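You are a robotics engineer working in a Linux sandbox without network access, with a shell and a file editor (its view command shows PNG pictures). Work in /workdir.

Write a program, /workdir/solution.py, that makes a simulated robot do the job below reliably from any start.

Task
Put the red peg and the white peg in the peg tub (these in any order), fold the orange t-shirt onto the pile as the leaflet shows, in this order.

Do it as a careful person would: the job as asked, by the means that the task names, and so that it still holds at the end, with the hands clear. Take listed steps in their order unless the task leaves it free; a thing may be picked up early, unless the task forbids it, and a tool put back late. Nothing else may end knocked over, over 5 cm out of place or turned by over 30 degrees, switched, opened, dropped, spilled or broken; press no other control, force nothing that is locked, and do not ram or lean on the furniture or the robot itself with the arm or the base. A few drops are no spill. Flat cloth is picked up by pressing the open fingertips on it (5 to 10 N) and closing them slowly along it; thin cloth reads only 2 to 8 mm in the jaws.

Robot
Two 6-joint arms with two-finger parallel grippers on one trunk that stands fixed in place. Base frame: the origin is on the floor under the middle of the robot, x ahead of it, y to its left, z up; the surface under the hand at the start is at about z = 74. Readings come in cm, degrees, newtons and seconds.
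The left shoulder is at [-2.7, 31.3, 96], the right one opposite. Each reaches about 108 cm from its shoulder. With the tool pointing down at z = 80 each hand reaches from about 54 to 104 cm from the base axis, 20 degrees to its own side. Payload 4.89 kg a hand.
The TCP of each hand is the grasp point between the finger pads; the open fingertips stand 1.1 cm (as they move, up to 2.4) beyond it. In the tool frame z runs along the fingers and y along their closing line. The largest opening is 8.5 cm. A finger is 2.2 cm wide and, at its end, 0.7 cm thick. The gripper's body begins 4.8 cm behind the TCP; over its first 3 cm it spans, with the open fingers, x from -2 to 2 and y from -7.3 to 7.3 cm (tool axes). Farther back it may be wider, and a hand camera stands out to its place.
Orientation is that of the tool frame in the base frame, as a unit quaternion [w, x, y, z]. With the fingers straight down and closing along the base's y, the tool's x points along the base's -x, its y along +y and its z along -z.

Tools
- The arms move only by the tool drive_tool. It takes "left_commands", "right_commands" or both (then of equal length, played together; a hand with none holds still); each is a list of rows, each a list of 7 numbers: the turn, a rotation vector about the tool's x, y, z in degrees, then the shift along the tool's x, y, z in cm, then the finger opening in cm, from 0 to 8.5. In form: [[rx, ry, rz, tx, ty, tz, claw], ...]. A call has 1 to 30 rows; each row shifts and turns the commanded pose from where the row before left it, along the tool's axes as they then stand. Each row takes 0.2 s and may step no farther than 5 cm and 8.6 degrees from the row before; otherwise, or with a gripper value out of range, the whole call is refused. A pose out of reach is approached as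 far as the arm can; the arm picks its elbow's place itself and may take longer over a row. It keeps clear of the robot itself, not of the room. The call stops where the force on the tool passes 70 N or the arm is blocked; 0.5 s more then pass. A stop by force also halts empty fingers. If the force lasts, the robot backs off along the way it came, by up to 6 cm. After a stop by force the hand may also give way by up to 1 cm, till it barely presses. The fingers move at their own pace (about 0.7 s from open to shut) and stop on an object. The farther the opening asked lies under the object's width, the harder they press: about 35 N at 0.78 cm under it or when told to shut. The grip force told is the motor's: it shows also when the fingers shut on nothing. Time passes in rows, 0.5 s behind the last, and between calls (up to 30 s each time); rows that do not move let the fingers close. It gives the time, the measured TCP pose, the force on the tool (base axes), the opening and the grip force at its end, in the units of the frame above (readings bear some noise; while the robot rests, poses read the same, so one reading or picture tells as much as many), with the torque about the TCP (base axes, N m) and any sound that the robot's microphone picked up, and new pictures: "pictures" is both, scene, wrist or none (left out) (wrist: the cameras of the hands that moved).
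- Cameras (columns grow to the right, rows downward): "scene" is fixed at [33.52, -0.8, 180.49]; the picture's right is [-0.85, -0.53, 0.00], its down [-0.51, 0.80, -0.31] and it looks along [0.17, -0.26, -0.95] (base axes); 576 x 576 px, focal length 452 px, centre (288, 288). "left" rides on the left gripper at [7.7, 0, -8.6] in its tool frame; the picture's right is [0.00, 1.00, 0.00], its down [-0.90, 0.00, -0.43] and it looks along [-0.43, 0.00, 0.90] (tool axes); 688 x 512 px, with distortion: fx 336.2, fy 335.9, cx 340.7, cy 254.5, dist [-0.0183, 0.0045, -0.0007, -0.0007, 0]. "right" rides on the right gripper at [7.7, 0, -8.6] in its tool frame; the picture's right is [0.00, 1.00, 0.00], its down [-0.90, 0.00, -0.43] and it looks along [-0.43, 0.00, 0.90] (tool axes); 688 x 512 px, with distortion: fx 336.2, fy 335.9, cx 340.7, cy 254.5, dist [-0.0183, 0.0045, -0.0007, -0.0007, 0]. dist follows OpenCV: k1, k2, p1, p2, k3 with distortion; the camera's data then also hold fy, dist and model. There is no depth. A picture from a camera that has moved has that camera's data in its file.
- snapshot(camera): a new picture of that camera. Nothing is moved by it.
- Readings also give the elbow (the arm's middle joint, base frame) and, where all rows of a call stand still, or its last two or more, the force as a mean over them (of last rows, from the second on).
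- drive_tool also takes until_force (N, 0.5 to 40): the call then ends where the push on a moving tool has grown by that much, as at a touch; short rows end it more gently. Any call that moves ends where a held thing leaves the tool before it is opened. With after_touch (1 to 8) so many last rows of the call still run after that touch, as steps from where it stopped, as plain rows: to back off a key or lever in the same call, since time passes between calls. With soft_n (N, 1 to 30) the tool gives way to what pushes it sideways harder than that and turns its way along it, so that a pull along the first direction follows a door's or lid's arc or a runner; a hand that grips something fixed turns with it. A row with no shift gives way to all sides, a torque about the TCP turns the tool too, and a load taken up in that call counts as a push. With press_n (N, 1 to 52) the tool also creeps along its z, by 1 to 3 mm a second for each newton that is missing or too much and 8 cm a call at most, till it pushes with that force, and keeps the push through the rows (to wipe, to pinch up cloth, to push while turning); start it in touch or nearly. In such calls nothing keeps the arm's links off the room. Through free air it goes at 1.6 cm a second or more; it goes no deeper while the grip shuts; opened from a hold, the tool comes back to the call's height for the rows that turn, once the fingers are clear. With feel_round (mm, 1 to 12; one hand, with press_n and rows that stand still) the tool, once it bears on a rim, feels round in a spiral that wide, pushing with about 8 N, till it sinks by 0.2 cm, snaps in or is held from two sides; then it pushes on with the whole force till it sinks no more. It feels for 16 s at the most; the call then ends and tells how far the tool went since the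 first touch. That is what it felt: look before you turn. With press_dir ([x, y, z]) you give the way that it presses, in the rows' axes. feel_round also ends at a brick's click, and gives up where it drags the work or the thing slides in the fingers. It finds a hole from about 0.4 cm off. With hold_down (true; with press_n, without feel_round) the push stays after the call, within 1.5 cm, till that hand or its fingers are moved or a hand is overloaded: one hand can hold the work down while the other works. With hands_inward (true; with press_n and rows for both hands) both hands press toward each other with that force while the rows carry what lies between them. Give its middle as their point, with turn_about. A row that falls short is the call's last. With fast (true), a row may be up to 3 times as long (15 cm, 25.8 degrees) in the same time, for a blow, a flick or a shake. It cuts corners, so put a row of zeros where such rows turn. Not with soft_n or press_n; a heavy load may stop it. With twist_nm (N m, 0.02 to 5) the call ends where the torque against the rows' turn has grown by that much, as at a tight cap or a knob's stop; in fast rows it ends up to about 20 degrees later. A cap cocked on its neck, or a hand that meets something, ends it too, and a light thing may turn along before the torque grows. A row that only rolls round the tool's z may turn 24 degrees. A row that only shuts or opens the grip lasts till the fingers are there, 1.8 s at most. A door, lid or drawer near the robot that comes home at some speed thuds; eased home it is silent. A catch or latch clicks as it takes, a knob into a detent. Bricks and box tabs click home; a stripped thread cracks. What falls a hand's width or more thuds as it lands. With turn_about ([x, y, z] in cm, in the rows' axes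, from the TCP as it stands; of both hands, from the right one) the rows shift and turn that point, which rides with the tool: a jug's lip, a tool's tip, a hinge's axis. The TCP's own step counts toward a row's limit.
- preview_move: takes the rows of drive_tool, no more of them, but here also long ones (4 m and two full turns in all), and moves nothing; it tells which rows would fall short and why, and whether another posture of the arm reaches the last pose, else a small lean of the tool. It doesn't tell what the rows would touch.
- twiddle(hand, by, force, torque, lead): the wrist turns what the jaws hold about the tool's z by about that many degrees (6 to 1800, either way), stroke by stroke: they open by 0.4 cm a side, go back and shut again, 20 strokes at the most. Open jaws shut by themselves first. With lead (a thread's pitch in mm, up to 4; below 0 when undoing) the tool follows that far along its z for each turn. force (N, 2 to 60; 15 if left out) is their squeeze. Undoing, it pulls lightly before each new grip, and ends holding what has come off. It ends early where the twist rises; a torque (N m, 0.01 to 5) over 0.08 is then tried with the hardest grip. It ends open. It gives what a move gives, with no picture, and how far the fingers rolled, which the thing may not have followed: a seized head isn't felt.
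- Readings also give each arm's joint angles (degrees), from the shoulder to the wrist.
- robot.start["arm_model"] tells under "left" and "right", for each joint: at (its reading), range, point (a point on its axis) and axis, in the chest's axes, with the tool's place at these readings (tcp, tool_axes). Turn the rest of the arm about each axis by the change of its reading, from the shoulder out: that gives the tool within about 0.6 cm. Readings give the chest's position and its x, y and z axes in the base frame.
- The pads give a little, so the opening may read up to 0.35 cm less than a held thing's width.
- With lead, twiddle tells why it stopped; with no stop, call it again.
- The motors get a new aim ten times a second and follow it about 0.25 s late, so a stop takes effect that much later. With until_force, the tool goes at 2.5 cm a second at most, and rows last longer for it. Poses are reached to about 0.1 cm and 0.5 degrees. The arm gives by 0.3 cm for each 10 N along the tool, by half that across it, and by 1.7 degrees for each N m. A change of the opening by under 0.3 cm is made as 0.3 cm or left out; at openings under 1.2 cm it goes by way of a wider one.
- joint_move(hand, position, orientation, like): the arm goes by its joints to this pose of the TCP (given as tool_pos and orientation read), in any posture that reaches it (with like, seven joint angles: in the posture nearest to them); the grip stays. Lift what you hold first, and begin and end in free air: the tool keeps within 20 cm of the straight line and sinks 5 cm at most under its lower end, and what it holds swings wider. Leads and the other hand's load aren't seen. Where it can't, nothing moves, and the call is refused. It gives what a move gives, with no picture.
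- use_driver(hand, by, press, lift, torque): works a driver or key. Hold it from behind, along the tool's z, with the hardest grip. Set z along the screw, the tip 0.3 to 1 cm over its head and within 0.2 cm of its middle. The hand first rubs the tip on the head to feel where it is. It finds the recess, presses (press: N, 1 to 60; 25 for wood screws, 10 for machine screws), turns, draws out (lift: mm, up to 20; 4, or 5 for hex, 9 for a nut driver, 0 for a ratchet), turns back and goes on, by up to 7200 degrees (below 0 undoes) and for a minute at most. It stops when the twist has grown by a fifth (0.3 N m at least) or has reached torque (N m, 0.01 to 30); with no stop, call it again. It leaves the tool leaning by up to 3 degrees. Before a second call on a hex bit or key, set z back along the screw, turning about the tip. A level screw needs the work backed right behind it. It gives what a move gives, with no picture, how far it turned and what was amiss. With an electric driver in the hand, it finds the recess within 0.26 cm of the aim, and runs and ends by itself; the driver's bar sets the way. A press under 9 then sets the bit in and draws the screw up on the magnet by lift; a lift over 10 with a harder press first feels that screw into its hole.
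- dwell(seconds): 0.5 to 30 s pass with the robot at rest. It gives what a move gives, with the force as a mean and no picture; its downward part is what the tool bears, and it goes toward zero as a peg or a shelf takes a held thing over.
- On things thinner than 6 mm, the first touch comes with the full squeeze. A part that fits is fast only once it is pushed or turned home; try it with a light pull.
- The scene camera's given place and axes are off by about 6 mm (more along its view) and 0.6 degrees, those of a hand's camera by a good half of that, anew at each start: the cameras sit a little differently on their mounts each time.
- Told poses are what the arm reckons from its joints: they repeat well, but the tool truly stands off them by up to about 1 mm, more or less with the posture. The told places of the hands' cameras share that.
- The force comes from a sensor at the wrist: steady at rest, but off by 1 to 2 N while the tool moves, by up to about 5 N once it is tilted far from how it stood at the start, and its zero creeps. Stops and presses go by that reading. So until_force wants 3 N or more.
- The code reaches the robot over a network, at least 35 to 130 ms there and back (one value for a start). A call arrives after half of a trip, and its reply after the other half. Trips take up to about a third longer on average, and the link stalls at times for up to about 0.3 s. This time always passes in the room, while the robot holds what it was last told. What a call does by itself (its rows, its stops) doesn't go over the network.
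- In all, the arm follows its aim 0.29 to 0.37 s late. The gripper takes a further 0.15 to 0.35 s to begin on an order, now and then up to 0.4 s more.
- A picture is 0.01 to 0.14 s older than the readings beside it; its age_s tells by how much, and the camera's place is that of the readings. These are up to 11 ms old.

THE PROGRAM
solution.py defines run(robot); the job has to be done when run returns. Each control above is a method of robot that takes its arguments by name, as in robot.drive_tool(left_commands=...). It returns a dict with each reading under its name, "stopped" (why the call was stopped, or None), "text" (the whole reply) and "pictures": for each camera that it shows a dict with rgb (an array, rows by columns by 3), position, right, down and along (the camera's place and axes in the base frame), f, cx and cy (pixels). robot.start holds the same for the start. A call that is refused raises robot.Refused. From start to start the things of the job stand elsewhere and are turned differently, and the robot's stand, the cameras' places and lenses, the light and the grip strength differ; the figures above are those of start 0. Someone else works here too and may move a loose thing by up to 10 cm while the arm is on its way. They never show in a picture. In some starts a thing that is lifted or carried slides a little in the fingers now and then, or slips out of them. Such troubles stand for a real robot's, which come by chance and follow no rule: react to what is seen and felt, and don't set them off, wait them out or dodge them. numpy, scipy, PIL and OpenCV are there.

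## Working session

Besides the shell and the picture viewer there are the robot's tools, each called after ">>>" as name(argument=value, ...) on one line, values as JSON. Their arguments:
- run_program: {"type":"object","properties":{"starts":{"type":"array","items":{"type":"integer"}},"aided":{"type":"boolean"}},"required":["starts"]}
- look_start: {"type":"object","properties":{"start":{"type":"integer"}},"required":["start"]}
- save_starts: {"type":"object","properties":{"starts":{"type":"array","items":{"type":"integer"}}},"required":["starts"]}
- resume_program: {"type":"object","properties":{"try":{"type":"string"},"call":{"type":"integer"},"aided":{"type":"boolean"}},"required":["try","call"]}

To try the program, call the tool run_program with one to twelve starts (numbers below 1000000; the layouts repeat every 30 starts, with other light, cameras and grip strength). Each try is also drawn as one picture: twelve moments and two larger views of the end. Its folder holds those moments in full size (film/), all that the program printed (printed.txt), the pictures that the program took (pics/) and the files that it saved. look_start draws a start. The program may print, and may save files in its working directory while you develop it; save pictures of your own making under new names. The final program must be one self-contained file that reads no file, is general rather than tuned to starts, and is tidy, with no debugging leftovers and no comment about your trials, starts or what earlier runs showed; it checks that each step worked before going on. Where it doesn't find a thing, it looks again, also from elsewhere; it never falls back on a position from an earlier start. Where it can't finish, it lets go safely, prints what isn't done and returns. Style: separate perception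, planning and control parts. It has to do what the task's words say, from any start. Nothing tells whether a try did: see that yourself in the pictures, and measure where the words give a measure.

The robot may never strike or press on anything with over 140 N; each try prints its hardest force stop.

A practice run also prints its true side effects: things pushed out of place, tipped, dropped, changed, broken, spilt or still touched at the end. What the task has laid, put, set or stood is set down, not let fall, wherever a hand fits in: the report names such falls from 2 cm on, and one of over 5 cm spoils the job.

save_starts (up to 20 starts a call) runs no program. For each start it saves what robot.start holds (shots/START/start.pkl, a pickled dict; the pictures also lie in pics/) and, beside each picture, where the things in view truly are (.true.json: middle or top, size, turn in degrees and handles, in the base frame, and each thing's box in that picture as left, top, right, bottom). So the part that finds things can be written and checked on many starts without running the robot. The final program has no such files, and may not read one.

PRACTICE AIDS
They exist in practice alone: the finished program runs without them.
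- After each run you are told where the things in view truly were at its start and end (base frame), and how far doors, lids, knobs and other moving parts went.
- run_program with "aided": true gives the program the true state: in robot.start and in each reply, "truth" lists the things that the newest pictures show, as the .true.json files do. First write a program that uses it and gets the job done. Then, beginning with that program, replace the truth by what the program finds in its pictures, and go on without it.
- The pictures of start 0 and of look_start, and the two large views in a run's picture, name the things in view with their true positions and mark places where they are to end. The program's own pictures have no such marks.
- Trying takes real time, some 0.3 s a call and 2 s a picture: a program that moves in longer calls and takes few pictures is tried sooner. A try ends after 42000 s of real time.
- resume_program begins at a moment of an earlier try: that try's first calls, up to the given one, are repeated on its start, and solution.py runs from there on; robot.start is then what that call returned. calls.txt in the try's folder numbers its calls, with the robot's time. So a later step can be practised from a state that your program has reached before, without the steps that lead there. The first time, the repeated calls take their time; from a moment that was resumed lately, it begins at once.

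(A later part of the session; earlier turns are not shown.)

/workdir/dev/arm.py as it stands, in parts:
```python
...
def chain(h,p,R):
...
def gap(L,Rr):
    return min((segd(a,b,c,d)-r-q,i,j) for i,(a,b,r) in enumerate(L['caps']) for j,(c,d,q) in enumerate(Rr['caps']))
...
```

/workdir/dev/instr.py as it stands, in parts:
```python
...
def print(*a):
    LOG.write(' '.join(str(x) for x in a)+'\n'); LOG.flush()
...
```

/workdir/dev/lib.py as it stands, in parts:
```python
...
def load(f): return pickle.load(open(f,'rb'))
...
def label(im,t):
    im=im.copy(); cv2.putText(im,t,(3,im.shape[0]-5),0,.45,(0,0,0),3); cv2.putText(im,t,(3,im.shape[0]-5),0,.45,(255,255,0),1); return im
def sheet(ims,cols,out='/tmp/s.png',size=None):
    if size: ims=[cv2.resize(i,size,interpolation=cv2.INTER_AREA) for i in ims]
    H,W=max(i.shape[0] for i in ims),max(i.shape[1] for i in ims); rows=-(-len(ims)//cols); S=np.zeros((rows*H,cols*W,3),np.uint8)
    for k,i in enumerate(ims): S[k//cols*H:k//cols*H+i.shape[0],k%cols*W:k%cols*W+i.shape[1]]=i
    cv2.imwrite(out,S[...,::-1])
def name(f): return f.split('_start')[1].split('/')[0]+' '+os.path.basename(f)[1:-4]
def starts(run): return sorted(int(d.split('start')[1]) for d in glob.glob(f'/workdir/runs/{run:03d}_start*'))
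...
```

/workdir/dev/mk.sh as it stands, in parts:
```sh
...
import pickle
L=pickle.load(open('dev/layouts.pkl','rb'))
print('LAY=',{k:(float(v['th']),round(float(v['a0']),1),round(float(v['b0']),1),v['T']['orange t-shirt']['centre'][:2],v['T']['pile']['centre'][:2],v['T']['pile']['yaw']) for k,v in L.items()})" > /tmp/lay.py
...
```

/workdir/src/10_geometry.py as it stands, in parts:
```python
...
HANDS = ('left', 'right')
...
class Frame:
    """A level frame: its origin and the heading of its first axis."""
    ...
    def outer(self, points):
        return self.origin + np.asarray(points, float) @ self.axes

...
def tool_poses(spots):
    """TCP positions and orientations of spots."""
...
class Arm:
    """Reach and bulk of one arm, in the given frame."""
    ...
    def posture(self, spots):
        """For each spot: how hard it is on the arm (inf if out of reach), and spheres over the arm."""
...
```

View /tmp/s.png

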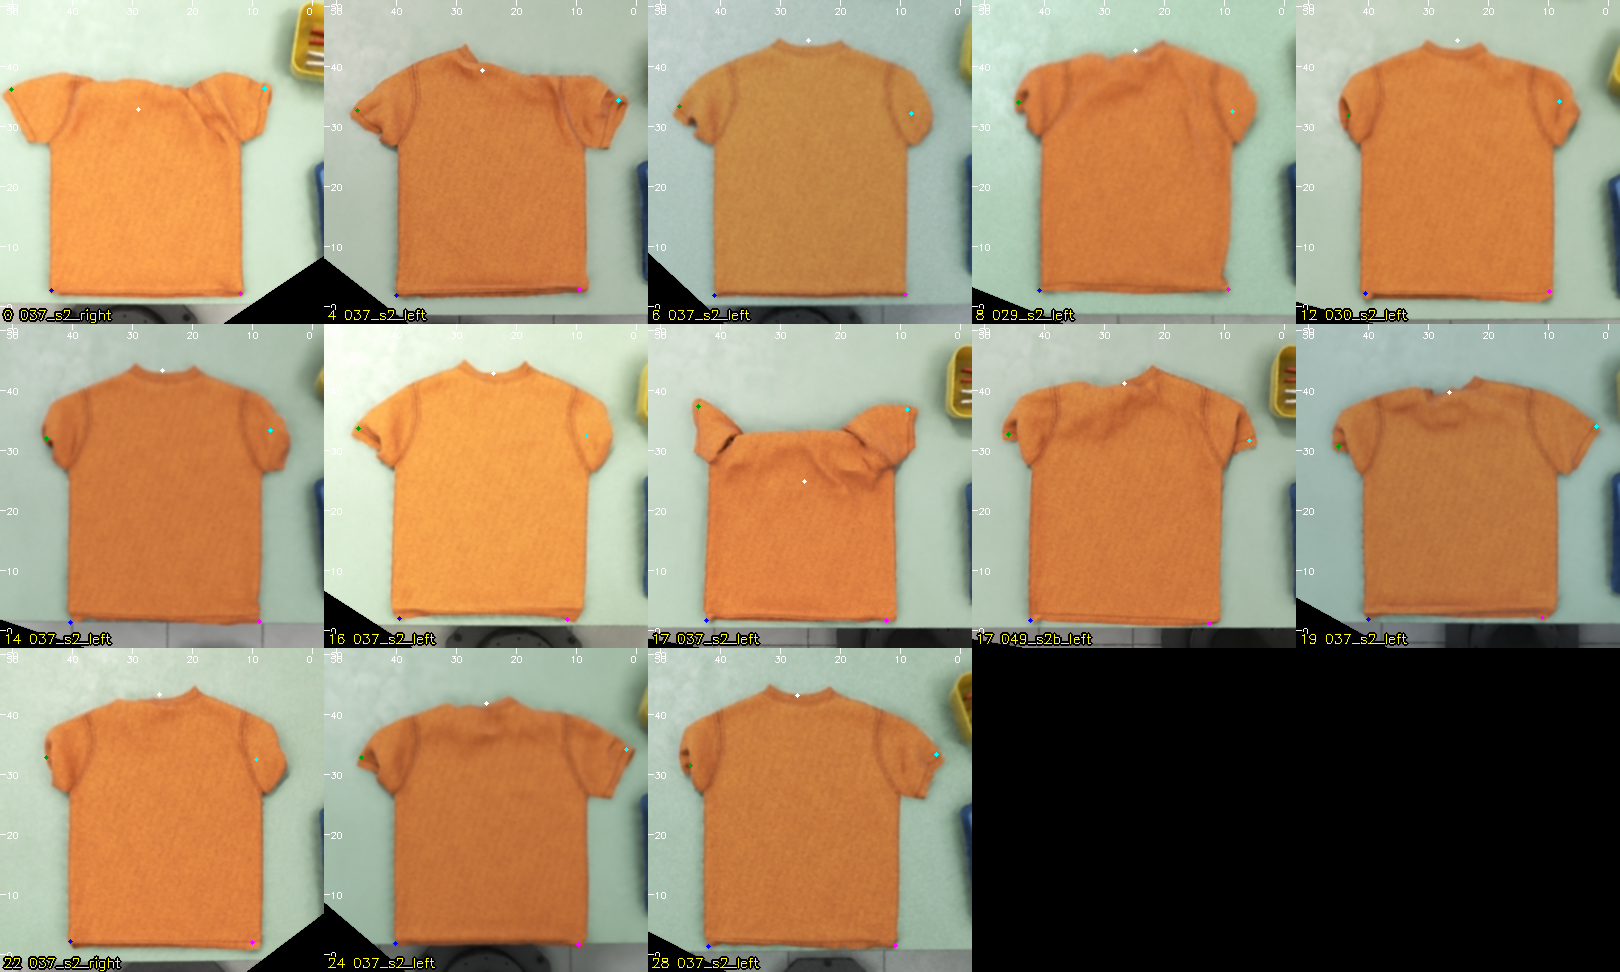

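```bash
cd /workdir; python3 -c "
from dev.lib import *
fs=[f for s in starts(9) for f in pk(9,s,'s[34]_*')]
sheet([label(top(f,px=6,centre=(24,25),half=23,h=.8),name(f)) for f in fs],6)"
```

```text
(no output)
```

View /tmp/s.png

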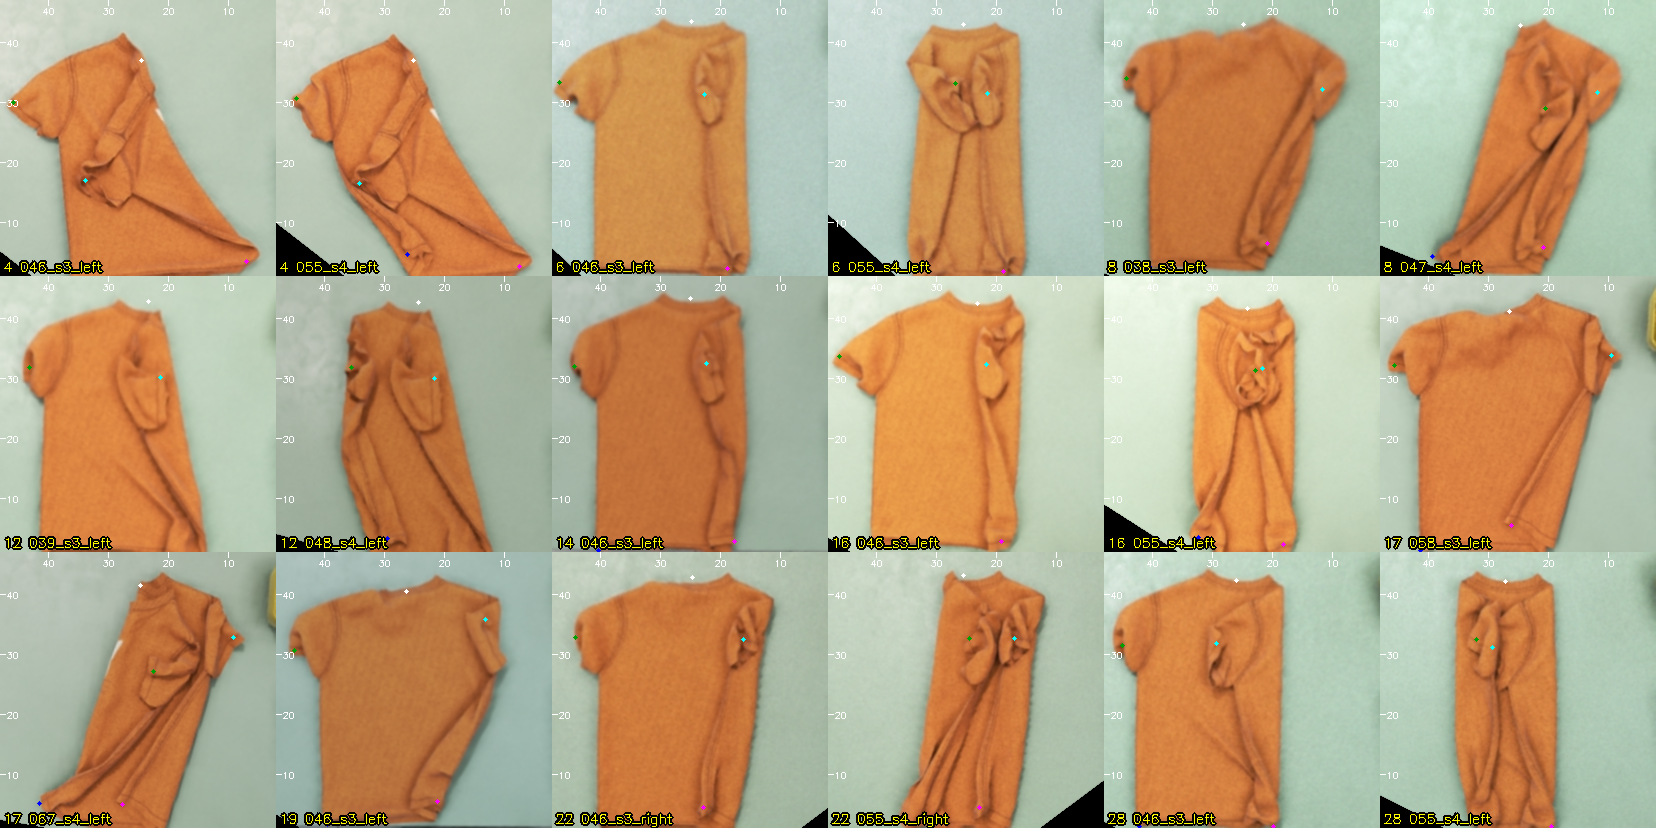

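```bash
cd /workdir; grep -h -A0 'MEAS s2' runs/009_start{4,6,8,12,14,16,17,19,22,28}/log.txt; python3 -c "
from dev.lib import *
ims=[]
for s in starts(9):
  if pk(9,s,'s6_*'):
    f=pk(9,s,'s5_*')[0]; ims.append(label(top(f,px=9,centre=(32,25),half=16,h=1.2),name(f)))
for s in starts(9):
  for f in pk(9,s,'s6r_*'): ims.append(label(top(f,px=9,centre=(16,-10),half=16,h=5),name(f)))
sheet(ims,5)"
```

```text
MEAS s2 [1.2, 17.6] 26.7 len [-2.8, 43.8] 
--
MEAS s2 [1.8, 25.0] 0.3 len [-0.3, 42.4] 
--
MEAS s2 [1.9, 27.9] -14.7 len [-2.4, 42.6] 
--
MEAS s2 [0.9, 24.1] 6.0 len [-1.4, 43.5] 
--
MEAS s2 [1.5, 24.6] 0.3 len [-0.6, 42.7] 
--
MEAS s2 [2.5, 25.0] -2.4 len [-1.1, 42.2] 
--
MEAS s2 [2.6, 39.2] -42.0 len [-2.6, 46.7] 
--
MEAS s2b [0.5, 30.5] -18.8 len [-2.7, 43.9] 
--
MEAS s2 [2.0, 27.3] -14.2 len [-3.0, 40.7] 
--
MEAS s2 [1.1, 25.6] -6.3 len [-1.4, 43.7] 
--
MEAS s2 [1.5, 26.4] 1.0 len [-0.7, 43.2] 
```

View /tmp/s.png

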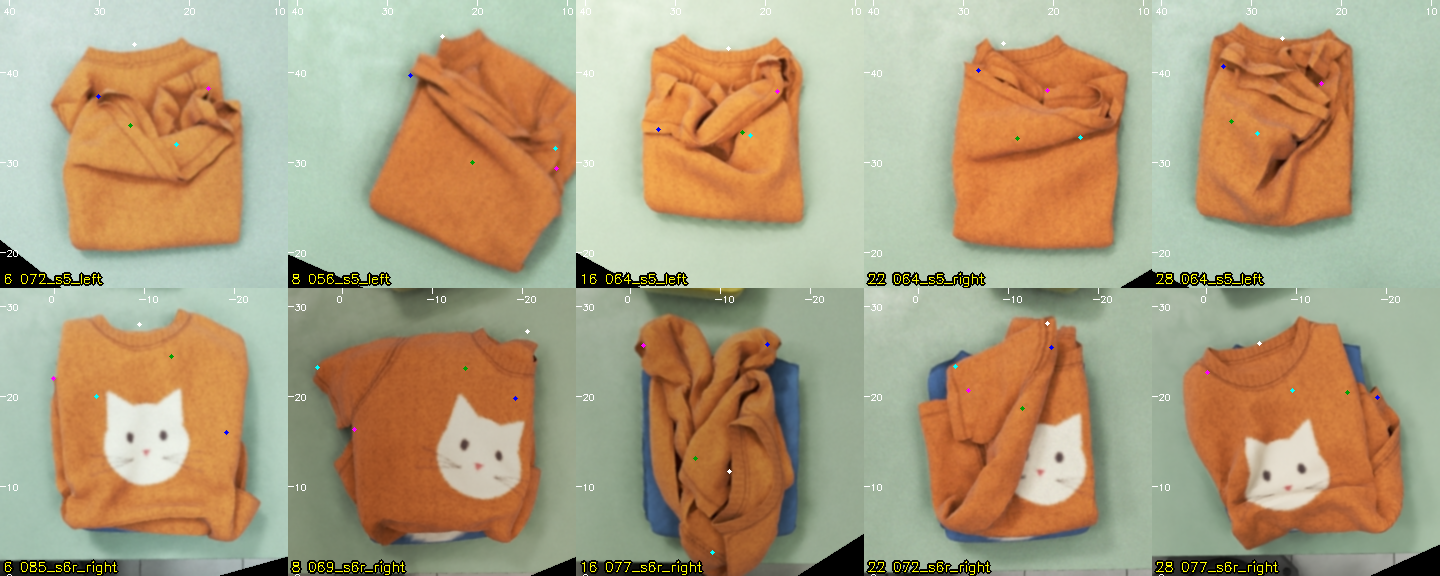

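```bash
cd /workdir; grep -v truth runs/009_start6/log.txt | sed -n '/MEAS s2/,$p' | cut -c1-230; python3 -c "
from dev.lib import *
raw(pk(9,6,'f1?_*')+pk(9,6,'f2?_*'),cols=4,size=(400,300),crop=(144,130,544,430))"
```

```text
MEAS s2 [1.8, 25.0] 0.3 len [-0.3, 42.4] 
     left [16.0, 15.7, 15.9, 15.9, 15.9, 15.7, 18.2, 22.4, 20.4, 15.4] 
     right [-15.8, -15.9, -15.9, -15.9, -15.9, -16.2, -19.0, -20.4, -19.0, -15.2]
fold -1 corner [0.1, -15.5] sleeve [31.5, -20.0]
   plan ['left', 'right'] 0.2 1.0s
   plan ['right', 'left'] 0.2 0.7s
  t=146.4 real=2819 n=18   l:[3.3, 10.0, 6.9, -89.3, 0.1, -0.1] w=2.15 F=[-0.2, 0.1, 0.1] r:[32.9, 6.7, 6.8, -29.4, -0.1, 0.3] w=2.18 F=[-0.1, -0.1, 0.1]
  t=147.7 real=2851 n=2   l:[3.1, 10.4, 0.7, -89.9, 0.1, 0.1] w=2.15 F=[-0.5, -0.6, 0.1] r:[33.1, 6.6, 0.6, -29.9, 0.1, -0.3] w=2.18 F=[0.0, 0.0, 0.7]
  t=155.1 real=3310 n=5 {'press_n': 7}  l:[3.1, 10.3, 0.2, -89.9, -0.1, -0.4] w=0.22 F=[-1.0, -0.7, 7.3] r:[33.2, 6.6, 0.4, -29.9, 0.0, 0.0] w=0.41 F=[0.5, -0.8, 6.8]
  t=157.7 real=3484 n=8   l:[3.0, 20.0, 1.4, -89.3, -0.1, 0.4] w=0.22 F=[-0.2, -0.4, 0.1] r:[32.9, 23.9, 1.2, -29.3, -0.3, -0.2] w=0.37 F=[-0.1, -0.7, 1.5]
  t=159.7 real=3648 n=2   l:[3.0, 20.0, 1.4, -89.3, -0.1, 0.4] w=3.03 F=[-0.1, -0.6, -0.2] r:[32.9, 23.9, 1.2, -29.3, -0.3, -0.1] w=2.96 F=[0.2, 0.1, 0.8]
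  t=160.8 real=3700 n=2   l:[2.9, 20.0, 8.5, -89.3, -0.0, 0.3] w=3.03 F=[-0.2, -0.6, -0.4] r:[32.9, 23.9, 8.2, -29.4, -0.1, 0.0] w=2.96 F=[-0.1, -0.1, -0.3]
  t=166.6 real=3733 n=21   l:[18.8, 28.7, 61.7, -42.8, -0.0, -0.1] w=8.51 F=[-1.0, -0.1, -0.1] r:[20.5, -53.3, 38.3, -39.6, 0.0, 0.1] w=2.96 F=[0.0, 0.5, 0.2]
s3 area 1077 whole True
   left [16.0, 15.7, 15.9, 15.9, 15.7, 15.7, 18.2, 22.2, 20.2, 14.4] 
   right [-9.8, -9.9, -9.7, -9.5, -9.3, -9.3, -9.2, -9.4, -9.4, -9.4]
fold 1 corner [0.2, 15.4] sleeve [30.7, 22.1]
   plan ['left', 'right'] 2.1 0.9s
   plan ['right', 'left'] 0.2 1.0s
  t=174.4 real=3761 n=26   l:[32.1, 46.0, 6.8, 30.5, 0.0, 0.3] w=2.26 F=[-0.5, -0.2, 0.3] r:[3.0, 39.5, 6.1, 90.4, 0.0, -0.5] w=2.15 F=[0.5, 0.0, 0.2]
  t=175.5 real=3781 n=2   r:[3.2, 39.6, 0.7, 90.4, -0.0, 0.2] w=2.15 F=[0.1, -0.2, 0.6] l:[32.1, 45.8, 0.7, 30.4, 0.1, -0.2] w=2.26 F=[-0.4, 0.1, 0.8]
  t=182.7 real=4117 n=5 {'press_n': 7}  r:[3.2, 39.8, 0.2, 90.2, -0.0, 0.3] w=0.33 F=[1.3, -1.2, 7.4] l:[32.1, 45.8, 0.3, 29.8, -0.1, -0.5] w=0.18 F=[-0.2, 0.0, 6.9]
  t=186.1 real=4252 n=12   r:[3.1, 30.1, 1.5, 90.2, 0.0, -0.2] w=0.3 F=[0.4, 0.3, 0.8] l:[32.3, 24.2, 1.5, 30.4, 0.0, 0.4] w=0.18 F=[-0.9, 0.8, 0.1]
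  t=188.2 real=4328 n=2   r:[3.0, 30.1, 1.5, 90.2, 0.0, -0.2] w=3.0 F=[-0.1, 0.4, 0.6] l:[32.4, 24.2, 1.6, 30.4, 0.0, 0.4] w=3.0 F=[-0.5, 0.2, 0.0]
  t=189.3 real=4362 n=2   r:[3.1, 30.1, 8.4, 90.2, 0.0, -0.2] w=3.0 F=[0.2, 0.5, -0.3] l:[32.3, 24.3, 8.6, 30.4, 0.0, 0.4] w=3.0 F=[-0.3, 0.2, -0.6]
  t=196.7 real=4389 n=25   l:[26.8, 21.5, 47.9, -42.2, -7.5, 6.4] w=8.47 F=[-0.2, -0.3, -0.1] r:[20.5, -53.1, 38.1, -39.5, 0.2, -0.2] w=3.0 F=[0.0, 0.3, 0.0]
s4 area 743 whole True
MEAS s4 [0.5, 25.1] -0.7 len [-0.4, 42.4] 
     left [9.0, 9.6, 9.5, 9.1, 9.0, 8.6, 8.3, 7.9, 9.4, 9.0] 
     right [-9.4, -9.6, -9.3, -9.1, -8.8, -8.6, -8.3, -8.3, -8.4, -8.2]
   plan ['left', 'right'] 0.3 0.9s
  t=203.6 real=4407 n=21   l:[2.0, 32.2, 6.9, -90.6, 0.0, 0.2] w=2.37 F=[-0.3, 0.1, -0.1] r:[2.7, 17.6, 7.2, 89.1, 0.0, 0.3] w=2.41 F=[0.0, 0.2, 0.2]
  t=205.6 real=4431 n=2   l:[2.1, 32.2, 1.1, -91.0, 0.0, 0.2] w=2.37 F=[-0.5, 0.5, 0.3] r:[2.6, 17.3, 1.0, 89.1, -0.5, -0.3] w=2.41 F=[0.2, 0.0, -0.2]
  t=213.0 real=4674 n=5 {'press_n': 7}  l:[2.1, 32.1, 0.4, -91.0, 0.6, -0.1] w=0.0 F=[-0.1, 1.2, 6.8] r:[2.6, 17.4, 0.4, 89.1, -0.2, 0.3] w=0.41 F=[1.1, 1.0, 7.1]
  t=216.1 real=4784 n=2   l:[2.1, 32.1, 0.5, -91.0, 0.3, -0.0] w=3.0 F=[-1.2, 0.2, 1.7] r:[2.7, 17.4, 0.5, 89.1, -0.1, 0.2] w=2.96 F=[-0.4, 0.2, 0.9]
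  t=217.3 real=4811 n=2   l:[2.0, 32.1, 7.1, -90.9, 0.2, -0.1] w=3.0 F=[-0.5, -0.1, -0.8] r:[2.6, 17.3, 7.1, 89.1, 0.1, -0.1] w=2.96 F=[-0.1, 0.0, -0.8]
TROUBLE missed
   plan ['left', 'right'] 0.2 0.7s
  t=220.8 real=4826 n=8   l:[2.0, 32.2, 7.1, -90.7, -0.1, 0.2] w=2.41 F=[-0.5, -0.5, 0.8] r:[2.6, 17.4, 7.0, 89.6, -0.3, 0.0] w=2.37 F=[-0.3, 0.1, 0.6]
  t=222.1 real=4857 n=2   l:[2.0, 32.1, 1.0, -90.6, -0.1, -0.1] w=2.41 F=[-0.6, 0.0, 0.4] r:[2.6, 17.4, 0.9, 89.1, -0.0, -0.2] w=2.37 F=[-0.4, 0.0, 0.1]
  t=229.7 real=5263 n=5 {'press_n': 7}  l:[2.1, 32.1, 0.5, -90.4, -0.0, -0.2] w=0.3 F=[-0.1, 0.5, 6.5] r:[2.7, 17.5, 0.4, 89.1, 0.0, 0.0] w=0.33 F=[0.7, -0.9, 6.1]
  t=233.5 real=5393 n=14   l:[37.5, 31.6, 2.3, -90.9, -0.2, 0.1] w=0.22 F=[-1.0, 0.4, 0.8] r:[36.5, 17.0, 2.4, 89.6, -0.2, -0.3] w=0.33 F=[-0.5, 0.1, 0.2]
  t=235.4 real=5456 n=2   l:[37.5, 31.6, 2.3, -90.9, -0.1, 0.1] w=3.03 F=[-0.4, 0.0, 0.1] r:[36.5, 17.0, 2.4, 89.6, -0.1, -0.2] w=3.0 F=[-0.2, 0.0, -0.2]
  t=236.6 real=5482 n=2   l:[37.5, 31.6, 9.3, -90.9, -0.1, 0.1] w=3.03 F=[-0.5, 0.5, -0.5] r:[36.6, 17.0, 9.4, 89.6, -0.0, -0.3] w=3.0 F=[0.2, 0.0, -0.5]
  t=243.0 real=5517 n=21   l:[34.6, 21.6, 30.3, -38.2, -7.9, 6.2] w=8.51 F=[-0.8, -0.1, 0.0] r:[20.2, -53.3, 37.7, -39.7, 0.1, -0.0] w=3.0 F=[-0.2, 0.0, -0.1]
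s5 area 411 whole True
MEAS s5 [20.5, 23.5] 2.9 len [-0.1, 22.8] 
     left [9.5, 9.7, 9.7, 9.5, 10.1] 
     right [-9.2, -9.6, -9.8, -9.8, -8.0]
   plan ['left', 'right'] 33.0 8.7s
   plan ['left', 'right'] 51.7 1.5s
  t=261.0 real=5581 n=30   l:[21.4, 15.9, 20.1, 96.1, 21.6, -10.5] w=3.81 F=[-1.1, 0.5, 0.4] r:[23.9, 31.6, 20.4, 37.4, -15.9, -11.3] w=3.81 F=[-0.2, 0.7, 0.9]
  t=262.7 real=5587 n=5   l:[22.7, 16.2, 7.5, 123.0, 13.4, -20.5] w=3.81 F=[-1.3, 0.4, 1.1] r:[22.4, 31.3, 7.7, 47.6, -21.9, -23.4] w=3.81 F=[-0.2, 1.3, 1.6]
  t=264.0 real=5608 n=3   l:[22.6, 16.3, 1.4, 123.0, 12.7, -20.0] w=3.81 F=[-1.1, -0.1, 0.7] r:[22.4, 31.4, 1.5, 48.1, -21.3, -23.7] w=3.85 F=[-0.5, 1.2, 1.5]
  t=272.4 real=5895 n=5 {'press_n': 7}  l:[22.9, 16.0, 0.6, 123.1, 13.1, -19.8] w=0.41 F=[-0.3, 2.7, 6.4] r:[22.0, 30.9, 0.6, 48.1, -21.0, -24.1] w=0.48 F=[0.8, -1.8, 8.7]
  t=279.6 real=6085 n=30   l:[25.4, 17.0, 28.7, -22.5, -0.3, -0.2] w=0.41 F=[0.8, -2.3, -0.5] r:[34.5, 5.1, 28.6, -97.3, -0.1, 0.7] w=0.41 F=[-1.4, 2.5, -0.1]
  t=281.5 real=6129 n=6   l:[30.0, 11.2, 28.7, -58.8, -0.2, -0.1] w=0.37 F=[-0.8, -2.6, -0.3] r:[30.3, -3.7, 28.6, -133.7, -0.3, 0.4] w=0.37 F=[-0.1, 2.6, 0.0]
  t=285.9 real=6239 n=16   l:[7.2, -2.6, 6.4, -58.8, 26.1, -13.2] w=0.37 F=[0.2, -3.1, 0.3] r:[7.5, -17.8, 6.4, -133.7, -10.9, -0.8] w=0.37 F=[1.1, 4.8, 1.8]
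  t=288.3 real=6309 n=2   l:[7.1, -2.5, 6.4, -58.8, 26.1, -13.3] w=3.77 F=[-0.5, 0.0, 0.5] r:[7.5, -17.8, 6.4, -133.7, -10.8, -0.7] w=3.77 F=[0.2, 0.7, 0.8]
  t=289.5 real=6327 n=2   l:[7.1, -2.5, 13.4, -58.9, 26.0, -13.3] w=3.77 F=[-0.7, -0.2, 0.1] r:[7.5, -17.8, 13.4, -133.9, -10.8, -1.1] w=3.77 F=[0.0, 0.5, 0.1]
  t=295.8 real=6343 n=25   l:[19.7, 97.5, 38.2, 40.5, -0.1, -0.1] w=3.77 F=[-0.7, -0.7, 0.6] r:[20.8, -8.6, 30.2, 16.1, -9.8, -2.6] w=8.47 F=[-0.7, 0.3, 0.4]
s6 area 480 whole True
MEAS s6 [4.3, -11.6] 5.0 len [-0.9, 24.9] 
     left [9.4, 10.4, 10.7, 10.6, 9.8, 8.9] 
     right [-10.9, -10.2, -10.0, -10.7, -11.5, -10.2]
  t=297.2 real=6348 n=2   l:[19.8, 97.5, 37.9, 40.4, -0.2, -0.2] w=3.77 F=[-0.7, 0.0, -0.1] r:[20.9, -8.5, 35.3, 15.8, -9.5, -2.7] w=8.47 F=[-0.5, 0.4, 0.0]
  t=301.5 real=6357 n=12   l:[19.8, 97.5, 37.9, 39.9, 0.3, 0.5] w=3.77 F=[-0.5, 0.0, 0.4] r:[20.4, -53.3, 38.1, -39.9, 0.2, -0.1] w=8.47 F=[-0.4, 0.1, -0.6]
```

View /tmp/s.png

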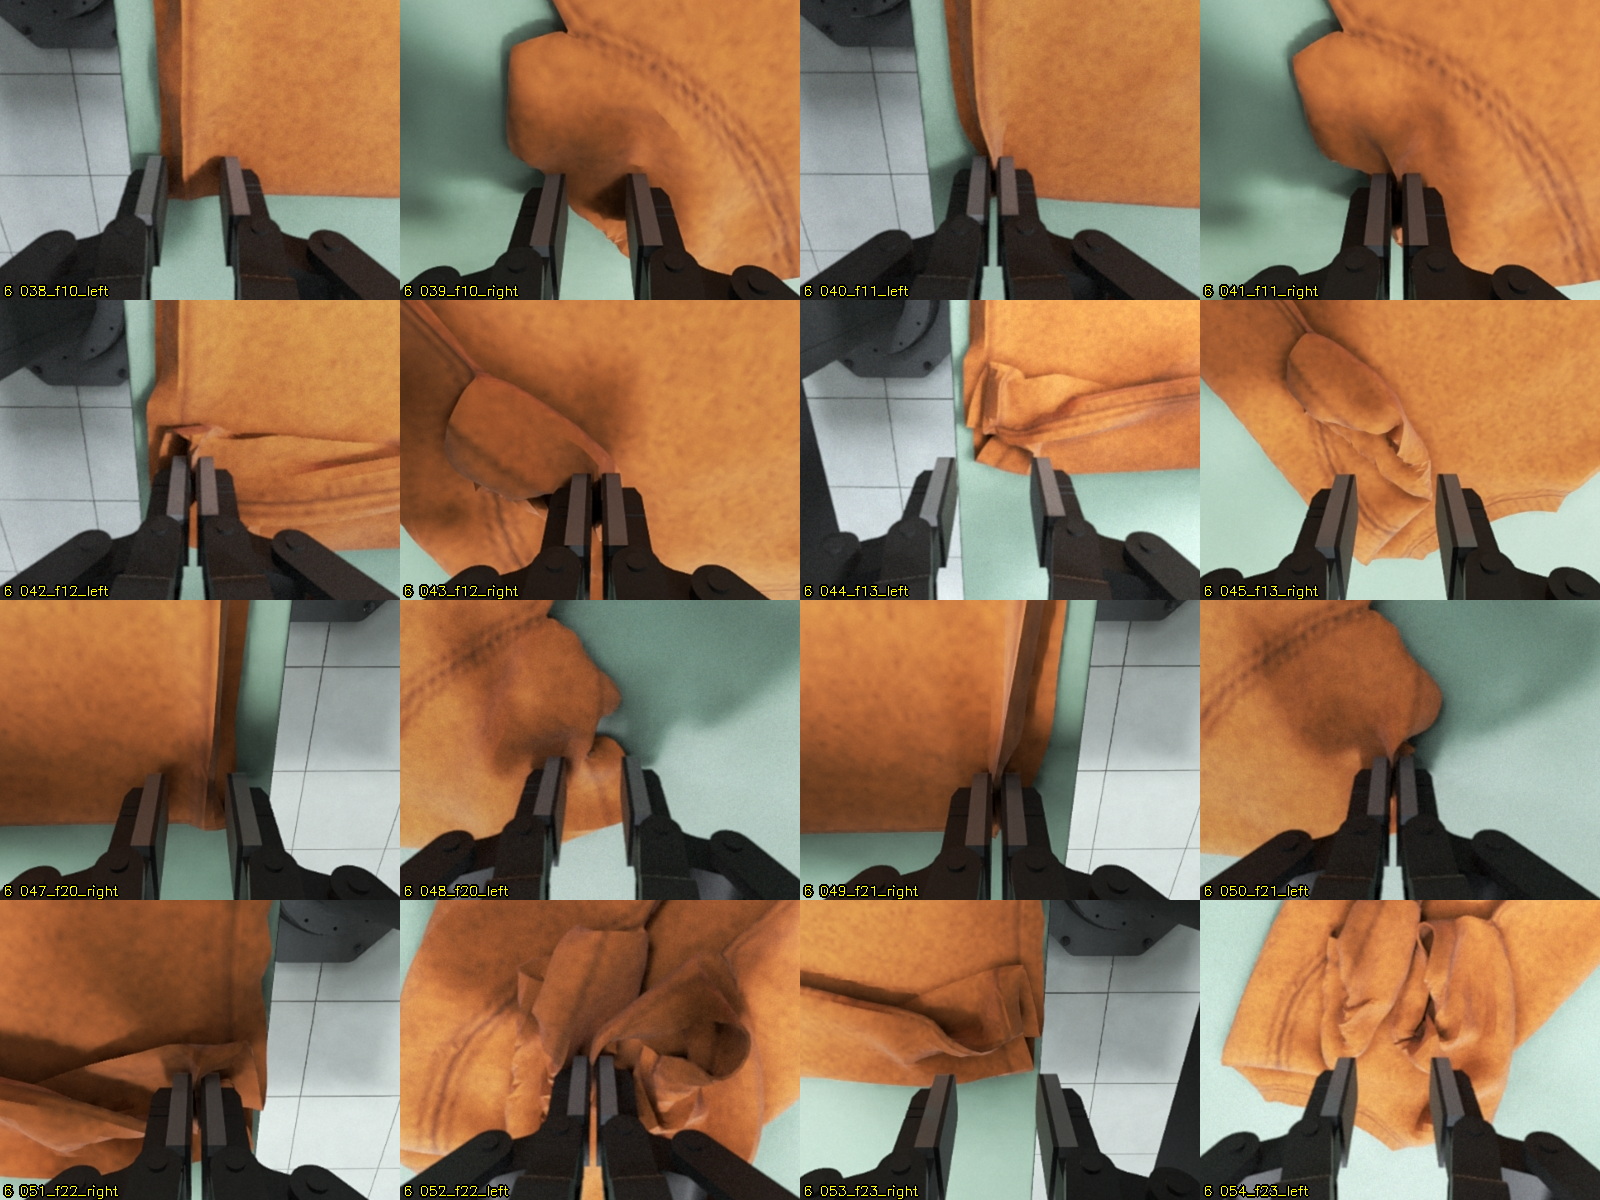

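```bash
cd /workdir; for s in 0 19 17 4 12; do echo "== $s"; grep -v truth runs/009_start$s/log.txt | grep -B4 -m1 -E '^TROUBLE (the|a move)' | cut -c1-260; done; for s in 8 12; do echo == $s;  grep -v truth runs/009_start$s/log.txt | grep -B7 -m1 'PEG TR' | cut -c1-200; done; cat dev/arm.py
```

```text
== 0
  t=162.5 real=3628 n=2   r:[14.3, 39.6, 8.4, 4.5, -0.2, -0.0] w=3.04 F=[-0.3, 0.0, -0.6]
   plan ['left'] 5.0 1.3s
   plan ['right'] 11.7 0.3s
  t=170.5 real=3662 n=30   l:[3.4, 13.5, 19.7, -45.4, -10.9, 2.8] w=3.04 F=[0.6, -0.7, -0.1] r:[19.8, -34.8, 37.9, -39.9, -0.0, -0.1] w=3.04 F=[-0.1, 0.1, 0.0]
TROUBLE the left hand fell short
== 19
  t=206.9 real=4717 n=2   l:[28.0, 16.5, 8.7, 15.6, 0.2, 0.1] w=2.96 F=[0.2, 0.1, -0.8]
   plan ['left'] 15.1 0.3s
   plan ['right'] 11.4 1.8s
  t=215.6 real=4759 n=30   l:[20.3, 81.8, 37.9, 39.4, -2.1, 10.3] w=2.96 F=[-0.2, 0.0, -0.8] r:[3.0, 39.0, 19.0, 78.3, -13.6, 16.7] w=2.19 F=[0.8, -0.4, -1.2]
TROUBLE the right hand fell short
== 17
     left [12.0, 8.7, 8.1, 8.6, 8.7, 8.7, 8.7, 8.1, 8.9, 8.5, 7.1] 
     right [-7.2, -9.2, -8.9, -8.8, -8.6, -8.5, -8.2, -8.1, -9.5, -10.5, -5.4]
   plan ['left', 'right'] 14.8 5.2s
  t=282.0 real=5784 n=27  STOP stopped in row 26 (left hand): the arm was blocked (arm near the other arm); the commanded pose is now the measured one l:[5.3, 39.1, 19.1, 55.0, -10.9, -3.9] w=3.0 F=[1.2, 0.2, -0.9] r:[2.3, 22.0, 18.6, 72.4, -6.5, 8.2] w=3.0 F=
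TROUBLE a move was stopped: stopped in row 26 (left hand): the arm was blocked (arm near the other arm); the commanded pose is now the measured one
== 4
  t=250.1 real=5320 n=2   l:[23.9, 21.4, 1.5, 30.4, -0.1, -0.1] w=3.78 F=[0.7, 0.1, 1.9] r:[16.0, 33.5, 1.4, 195.3, 31.4, 8.4] w=3.81 F=[0.1, 1.0, 0.0]
  t=254.4 real=5479 n=5 {'press_n': 7}  l:[23.8, 21.4, 0.8, 30.3, -0.0, 0.1] w=0.7 F=[-0.7, 2.7, 7.3] r:[16.8, 33.8, 0.4, 195.2, 31.4, 8.6] w=0.61 F=[-0.9, -0.5, 7.0]
  t=257.3 real=5592 n=30   l:[27.0, 24.3, 28.7, 9.1, -8.4, -4.3] w=0.64 F=[1.1, 0.2, 0.0] r:[25.1, 37.3, 28.6, 173.2, 26.1, 3.6] w=0.48 F=[-0.5, 0.3, -0.6]
  t=258.0 real=5614 n=9  STOP stopped in row 1 (left hand): the arm was blocked (arm near the other arm); the commanded pose is now the measured one l:[27.0, 24.3, 28.7, 9.2, -8.4, -4.3] w=0.64 F=[0.8, 1.1, 0.2] r:[25.1, 37.3, 28.6, 173.3, 26.1, 3.6] w=0.48 F=
TROUBLE a move was stopped: stopped in row 1 (left hand): the arm was blocked (arm near the other arm); the commanded pose is now the measured one
== 12
   plan ['left', 'right'] 109.7 4.2s
   plan ['left', 'right'] None 0.2s
  t=259.6 real=5937 n=30   l:[7.0, 21.4, 20.2, 73.0, 1.7, -18.3] w=3.81 F=[-0.1, -0.5, 0.3] r:[28.9, 34.6, 20.4, -216.6, 18.1, 44.9] w=3.76 F=[0.7, -0.1, 0.0]
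  t=260.9 real=5941 n=19  STOP stopped in row 4 (left hand): the arm was blocked (arm near the other arm); the commanded pose is now the measured one l:[8.4, 19.4, 20.1, 77.8, 1.5, -30.2] w=3.81 F=[0.1, -1.3, 0.2] r:[27.6, 36.6, 20.4, 149.0, 17.3, 44.6] w=3.76
TROUBLE a move was stopped: stopped in row 4 (left hand): the arm was blocked (arm near the other arm); the commanded pose is now the measured one
== 8
  t=7.5 real=26 n=15   l:[-1.0, 84.5, 38.0, 39.6, -0.1, -0.0] w=8.51 F=[0.2, -0.4, -0.1] r:[1.1, -12.3, 63.2, 25.9, 14.1, 6.4] w=8.51 F=[-0.1, 0.1, 0.5]
  t=11.5 real=43 n=15   l:[-1.1, 84.5, 38.0, 39.6, 0.0, 0.0] w=8.51 F=[-0.1, 0.1, 0.0] r:[39.5, -9.7, 22.4, 15.4, 7.8, 2.3] w=8.51 F=[0.2, 0.0, 0.6]
  t=13.2 real=52 n=4   l:[-1.0, 84.5, 38.0, 39.6, -0.1, -0.0] w=8.51 F=[0.0, -0.1, 0.0] r:[19.5, -8.0, 24.3, 22.2, -8.9, -3.6] w=8.51 F=[-0.2, 0.1, -0.4]
   plan ['right'] 0.5 0.1s
  t=16.5 real=66 n=11   l:[-1.0, 84.5, 37.9, 40.2, 0.0, 0.0] w=8.51 F=[-0.3, -0.1, 0.0] r:[11.4, -8.1, 11.5, 104.9, -0.3, 0.2] w=4.2 F=[-0.3, 0.0, 0.3]
moved [0.0, 0.0, 0.0]
  t=17.9 real=76 n=2  STOP stopped in row 2 (right hand): the force on the tool passed its limit at 70 N (the readings are from after the stop); the commanded pose is now the measured one r:[11.4, -8.
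PEG TROUBLE a move was stopped: stopped in row 2 (right hand): the force on the tool passed its limit at 70 N (the readings are from after the stop); the commanded pose is now the measured one
== 12
  t=13.6 real=51 n=4   l:[-6.8, 78.5, 38.0, 40.7, 0.2, 0.1] w=8.51 F=[-0.1, 0.3, -0.3] r:[18.1, -7.6, 24.4, 26.4, -8.4, -4.3] w=8.51 F=[0.7, -0.1, 0.1]
   plan ['right'] 2.3 0.2s
  t=17.8 real=70 n=11   l:[-6.8, 78.5, 37.9, 40.7, 0.2, 0.1] w=8.51 F=[-0.1, -0.1, -0.1] r:[9.9, -8.3, 11.5, 106.4, -2.4, 7.6] w=4.24 F=[0.3, -0.2, 0.1]
moved [0.0, 0.0, 0.0]
  t=19.1 real=77 n=2   r:[10.1, -8.3, 4.6, 106.4, -2.4, 7.6] w=4.24 F=[0.5, -0.3, 0.1]
  t=21.8 real=93 n=3   r:[10.1, -8.3, 4.6, 106.4, -2.4, 7.6] w=1.79 F=[0.6, -0.3, -0.1]
  t=23.6 real=104 n=11  STOP stopped in row 5 (right hand): the held thing left the tool; the commanded pose is now the measured one r:[19.6, -8.1, 12.4, 95.4, -0.7, 7.8] w=1.12 F=[-0.4, -0.5, 0.2]
PEG TROUBLE a move was stopped: stopped in row 5 (right hand): the held thing left the tool; the commanded pose is now the measured one
import numpy as np
from scipy.spatial.transform import Rotation as Rot
UP=np.array([0,0,1.]); BASE={'left':np.array([6.,42,96]),'right':np.array([6.,-42,96])}
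def unit(v): v=np.asarray(v,float); return v/np.linalg.norm(v)
def chain(h,p,R):
    s=1 if h=='left' else -1; z=R[:,2]
    w3=p-24.2*z; W=w3-BASE[h]; d=np.hypot(W[0],W[1]); phi=np.arctan2(W[1],W[0])+s*np.arcsin(min(1,13.4/d))
    f=np.array([np.cos(phi),np.sin(phi),0]); n=np.array([-f[1],f[0],0]); u=unit(np.cross(z,n))
    w2=w3-10*u; w1=w2+s*12.7*n; v=w1-BASE[h]; x,y=v@f,v[2]; D=np.hypot(x,y)
    el=np.arctan2(y,x)+np.arccos(np.clip((42.5**2+D*D-39.2**2)/(2*42.5*D),-1,1))
    e=BASE[h]+42.5*(f*np.cos(el)+UP*np.sin(el))
    roll=np.degrees(np.arctan2(-R[:,0]@np.cross(u,z),-R[:,0]@u))
    bend=np.degrees(np.arccos(np.clip((D*D-42.5**2-39.2**2)/(2*42.5*39.2),-1,1)))
    caps=[(BASE[h]-s*13.8*n,e-s*13.8*n,5.5),(e,w1,4.),(w1+s*3*n,w2,4.),(w2-3*u,w3,4.),(w3-3*z,p-9*z,4.),
          (p-6*z-5*R[:,1],p-6*z+5*R[:,1],2.),(p-6*z,p+1.5*z,2.),(p-10*z+7*R[:,0]-1*R[:,1],p-10*z+7*R[:,0]+1*R[:,1],2.5)]
    return dict(D=D,roll=roll,caps=caps,bend=bend,el=np.degrees(el),phi=np.degrees(phi),pitch=np.degrees(np.arctan2(z@f,-z[2])),side=np.degrees(np.arcsin(z@n)))
def segd(a,b,c,d):
    t=np.linspace(0,1,15)[:,None]; P=a+(b-a)*t; e=d-c; k=np.clip((P-c)@e/(e@e),0,1)[:,None]
    return np.linalg.norm(P-c-k*e,axis=1).min()
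def gap(L,Rr):
    return min((segd(a,b,c,d)-r-q,i,j) for i,(a,b,r) in enumerate(L['caps']) for j,(c,d,q) in enumerate(Rr['caps']))
if __name__=='__main__':
    import pickle,re
    rows=[]
    for s in (5,10,15):
        for P,t,k in pickle.load(open(f'/workdir/runs/006_start{s}/prev.pkl','rb')):
            L,Rr=[chain(h,*P[h][-1][:2]) for h in ('left','right')]
            if 'joint' in t or 'body' in t:
                h='left' if t.startswith('left') else 'right'; C=L if h=='left' else Rr
                if s==5: print(t[:90],{k:round(v) for k,v in C.items() if k!='caps'},{k:round(v) for k,v in chain(h,*P[h][1][:2]).items() if k!='caps'})
                continue
            g=min(gap(*[chain(h,P[h][1][0]*(1-f)+P[h][2][0]*f,P[h][2][1]) for h in ('left','right')]) for f in (.7,.8,.9,1))
            rows.append((g,'meet' in t))
    rows.sort()
    print([(round(g[0],1),g[1],g[2],int(m)) for g,m in rows if g[0]<2.5 or m])
```

```bash
cd /workdir; python3 - <<'E'
from dev.lib import *
import arm
LL=load('dev/layouts.pkl')
def chk(i,l,r):
    L=LL[i]; F=Frame(L['u']*L['a0']+L['v']*L['b0'],L['th']); A={h:Arm(h,F) for h in HANDS}
    P=[A[h].posture(np.array(s,float)) for h,s in zip(HANDS,(l,r))]
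    g=cdist(P[0][1][0],P[1][1][0])-P[0][2][:,None]-P[1][2]; k=np.unravel_index(g.argmin(),g.shape)
    C=[]
    for h,s in zip(HANDS,(l,r)):
        p,R=tool_poses(np.array(s,float)); Rz=Rotation.from_euler('z',F.angle,degrees=True).as_matrix(); C.append(arm.chain(h,np.append(F.outer(p[0,:2]),p[0,2]+74),Rz@R[0]))
    print(i,'bases',[A[h].base.round() for h in HANDS],'gap',round(g.min(),1),k,'caps',np.round(arm.gap(*C),1),[{k:round(v) for k,v in c.items() if k!='caps'} for c in C])
chk(17,[5.3, 39.1, 19.1, 55.0, -10.9, -3.9],[2.3, 22.0, 18.6, 72.4, -6.5, 8.2])
chk(4,[27.0, 24.3, 28.7, 9.2, -8.4, -4.3],[25.1, 37.3, 28.6, 173.3, 26.1, 3.6])
chk(12,[8.4, 19.4, 20.1, 77.8, 1.5, -30.2],[27.6, 36.6, 20.4, 149.0, 17.3, 44.6])
chk(0,[3.4, 13.5, 19.7, -45.4, -10.9, 2.8],[19.8, -34.8, 37.9, -39.9, -0.0, -0.1])
chk(19,[20.3, 81.8, 37.9, 39.4, -2.1, 10.3],[3.0, 39.0, 19.0, 78.3, -13.6, 16.7])
chk(6,[32.1, 45.8, 0.7, 30.4, 0.1, -0.2],[3.2, 39.6, 0.7, 90.4, -0.0, 0.2])
s=load('shots/0/start.pkl'); print([ (j['range']) for j in s['arm_model']['left']['joints']] if 'joints' in s['arm_model']['left'] else s['arm_model']['left'])
import collections
c=collections.Counter()
for st in (5,10,15):
    for P,t,k in load(f'runs/006_start{st}/prev.pkl'): 
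        import re; c[re.sub(r'[-\d.]+','#',t)[:330]]+=1
for t,n in c.most_common(8): print(n,t)
print(k)
E
tail -4 runs/009_start0/calls.txt; cat dev/e4.py
```

```text
17 bases [array([-20.,  34.,  22.]), array([-20., -50.,  22.])] gap 2.3 (np.int64(0), np.int64(21)) caps [3.9 0.  5. ] [{'D': 31, 'roll': 17, 'bend': 135, 'el': 116, 'phi': 39, 'pitch': -11, 'side': 4}, {'D': 66, 'roll': 13, 'bend': 73, 'el': 55, 'phi': 59, 'pitch': 4, 'side': 10}]
4 bases [array([-27.,  64.,  22.]), array([-26., -20.,  22.])] gap 1.6 (np.int64(13), np.int64(16)) caps [-0.1  3.   4. ] [{'D': 67, 'roll': 31, 'bend': 70, 'el': 64, 'phi': -22, 'pitch': -6, 'side': -7}, {'D': 64, 'roll': 133, 'bend': 77, 'el': 62, 'phi': 43, 'pitch': 22, 'side': -15}]
12 bases [array([-46.,  45.,  22.]), array([-46., -39.,  22.])] gap 2.3 (np.int64(20), np.int64(13)) caps [2.5 7.  3. ] [{'D': 49, 'roll': 77, 'bend': 107, 'el': 76, 'phi': 1, 'pitch': 1, 'side': -30}, {'D': 80, 'roll': 107, 'bend': 26, 'el': 19, 'phi': 32, 'pitch': 42, 'side': 26}]
0 bases [array([-19.,  83.,  22.]), array([-20.,  -1.,  22.])] gap 2.8 (np.int64(22), np.int64(0)) caps [2.5 5.  0. ] [{'D': 70, 'roll': 13, 'bend': 63, 'el': 52, 'phi': -58, 'pitch': -8, 'side': -8}, {'D': 58, 'roll': 16, 'bend': 89, 'el': 89, 'phi': -55, 'pitch': 0, 'side': 0}]
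19 bases [array([-20.,  48.,  22.]), array([-20., -36.,  22.])] gap 2.1 (np.int64(0), np.int64(21)) caps [2. 0. 5.] [{'D': 56, 'roll': -12, 'bend': 94, 'el': 91, 'phi': 51, 'pitch': 7, 'side': 8}, {'D': 65, 'roll': 21, 'bend': 74, 'el': 54, 'phi': 56, 'pitch': 7, 'side': 21}]
6 bases [array([-20.,  64.,  22.]), array([-20., -20.,  22.])] gap 8.8 (np.int64(1), np.int64(16)) caps [9.6 3.  4. ] [{'D': 44, 'roll': 35, 'bend': 115, 'el': 61, 'phi': -5, 'pitch': 0, 'side': 0}, {'D': 53, 'roll': 33, 'bend': 100, 'el': 53, 'phi': 57, 'pitch': 0, 'side': 0}]
{'at': [39.25, 20.61, 0.0, 80.5, 101.11, 90.03, 39.22], 'range': [[-170.0, 170.0], [-95.0, 112.0], [0.0, 0.0], [2.0, 164.0], [-66.0, 273.0], [-170.0, 170.0], [-175.0, 175.0]], 'point': [[6.0, 42.0, 0.0], [-2.73, 31.31, 0.0], [-2.73, 31.31, 0.0], [17.14, 31.99, 39.78], [46.93, 7.65, 32.22], [38.89, -2.18, 32.22], [46.64, -8.5, 22.22]], 'axis': [[0.0, 0.0, -1.0], [0.6327, 0.7744, 0.0], [0.0, 0.0, 0.0], [0.6327, 0.7744, 0.0], [-0.6327, -0.7744, 0.0], [0.7744, -0.6327, 0.0], [-0.0003, -0.0004, 1.0]], 'slides': [False, False, False, False, False, False, False], 'tcp': [46.64, -8.5, 8.02], 'tool_axes': [[-1.0, 0.0005, -0.0003], [0.0005, 1.0, 0.0004], [0.0003, 0.0004, -1.0]]}
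598 every row is in reach
32 left hand would fall short: row # (row #: the arm would meet the other arm; short by # cm and # degrees; another posture of the arm reaches the last pose)
right hand would fall short: row # (row #: the arm would meet the other arm; short by # cm and # degrees; another posture of the arm reaches the last pose)
12 left hand would fall short: row #, # (row #: joint # at its end (# is at the shoulder); short by # cm and # degrees; another posture of the arm reaches the last pose)
10 right hand would fall short: row #, # (row #: joint # at its end (# is at the shoulder); short by # cm and # degrees; another posture of the arm reaches the last pose)
8 right hand would fall short: row # (row #: joint # at its end (# is at the shoulder); short by # cm and # degrees; another posture of the arm reaches the last pose)
8 left hand would fall short: row # (row #: joint # at its end (# is at the shoulder); short by # cm and # degrees; another posture of the arm reaches the last pose)
6 left hand would fall short: row # (row #: the arm would meet the other arm; short by # cm and # degrees; another posture of the arm reaches the last pose)
3 left hand would fall short: row # (row #: the arm would meet the robot's body; short by # cm and # degrees; another posture of the arm reaches the last pose)
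{'stopped': None, 'every row is in reach': '', 'truth': [{'name': 'red peg', 'centre': [67.8, -13.2, 79.0], 'size': [8.4, 2.1, 1.6], 'yaw': -70.0, 'tilt': 0, 'foot_top_z': [78.2, 79.8]}, {'name': 'peg tub', 'top': [96.6, -14.6, 74.4], 'size': [12.2, 9.2], 'yaw': -89.0}, {'name': 'white peg', 'centre': [74.7, -15.3, 79.0], 'size': [8.4, 2.1, 1.6], 'yaw': -90.0, 'tilt': 0, 'foot_top_z': [78.2, 79.8]}, {'name': 'orange t-shirt', 'centre': [73.7, 20.1, 77.2], 'corners': [[84.0, 15.5, 74.4], [68.5, 31.7, 74.8], [63.7, 24.2, 74.2], [81.2, 10.5, 74.3]], 'top_z': 85.1, 'own_corners': [[81.6, 20.9, 74.1], [74.4, 19.8, 74.1], [68.4, 29.8, 74.1], [79.5, 12.7, 74.1]], 'lies_open': 0.21, 'neck': [65.3, 22.1, 74.5]}, {'name': 'folded blue t-shirt', 'centre': [71.0, -14.7, 77.1], 'size': [18.9, 22.9, 2.1], 'yaw': -81.0, 'tilt': 0, 'foot_top_z': [76.1, 78.2]}]}
90 162.5 s drive_tool
91 162.6 s snapshot
92 170.5 s drive_tool
93 170.6 s snapshot
def run(robot):
    b=Bot(robot); rng=np.random.default_rng(int(abs(robot.start['left_tool_pos'][0])*100)); out=[]
    b.go(left=(np.array([55,35,112.]),down(0),3.),right=(np.array([55,-35,112.]),down(0),3.),step=4.9)
    for i in range(260):
        c=np.array([rng.uniform(38,78),rng.uniform(-20,20),92]); phi=90+rng.choice([-1,1])*rng.uniform(20,130); sep=rng.uniform(12,20)
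        d=np.append(dirv(phi),0); P={}
        for h,sg in (('left',1),('right',-1)):
            yaw=wrap(phi+rng.choice([0,90,180,270]))
            if abs(wrap(yaw-radial(h,c)))>150: yaw=wrap(yaw+180)
            t=rng.uniform(0,30); away=unit(sg*d[:2]+[0,sg])
            t*=-np.sign(dirv(yaw)@away)
            R=down(yaw,t); p=c+sg*d*sep/2-TIP*R[:,2]
            P[h]=[(p+[0,sg*30,0],down(yaw/2,t/2),3.),(p+[0,sg*30,0],R,3.),(p,R,3.)]
        if max(stretch(h,*P[h][k][:2]) for h in HANDS for k in (1,2))>80: continue
        try: r=robot.preview_move(**{h+'_commands':b.rows(h,P[h]) for h in HANDS})
        except robot.Refused as e: print('refused',e); continue
        out.append((P,r['text'],{k:v for k,v in r.items() if k not in('text','pictures')}))
    pickle.dump(out,open('prev.pkl','wb'))
```

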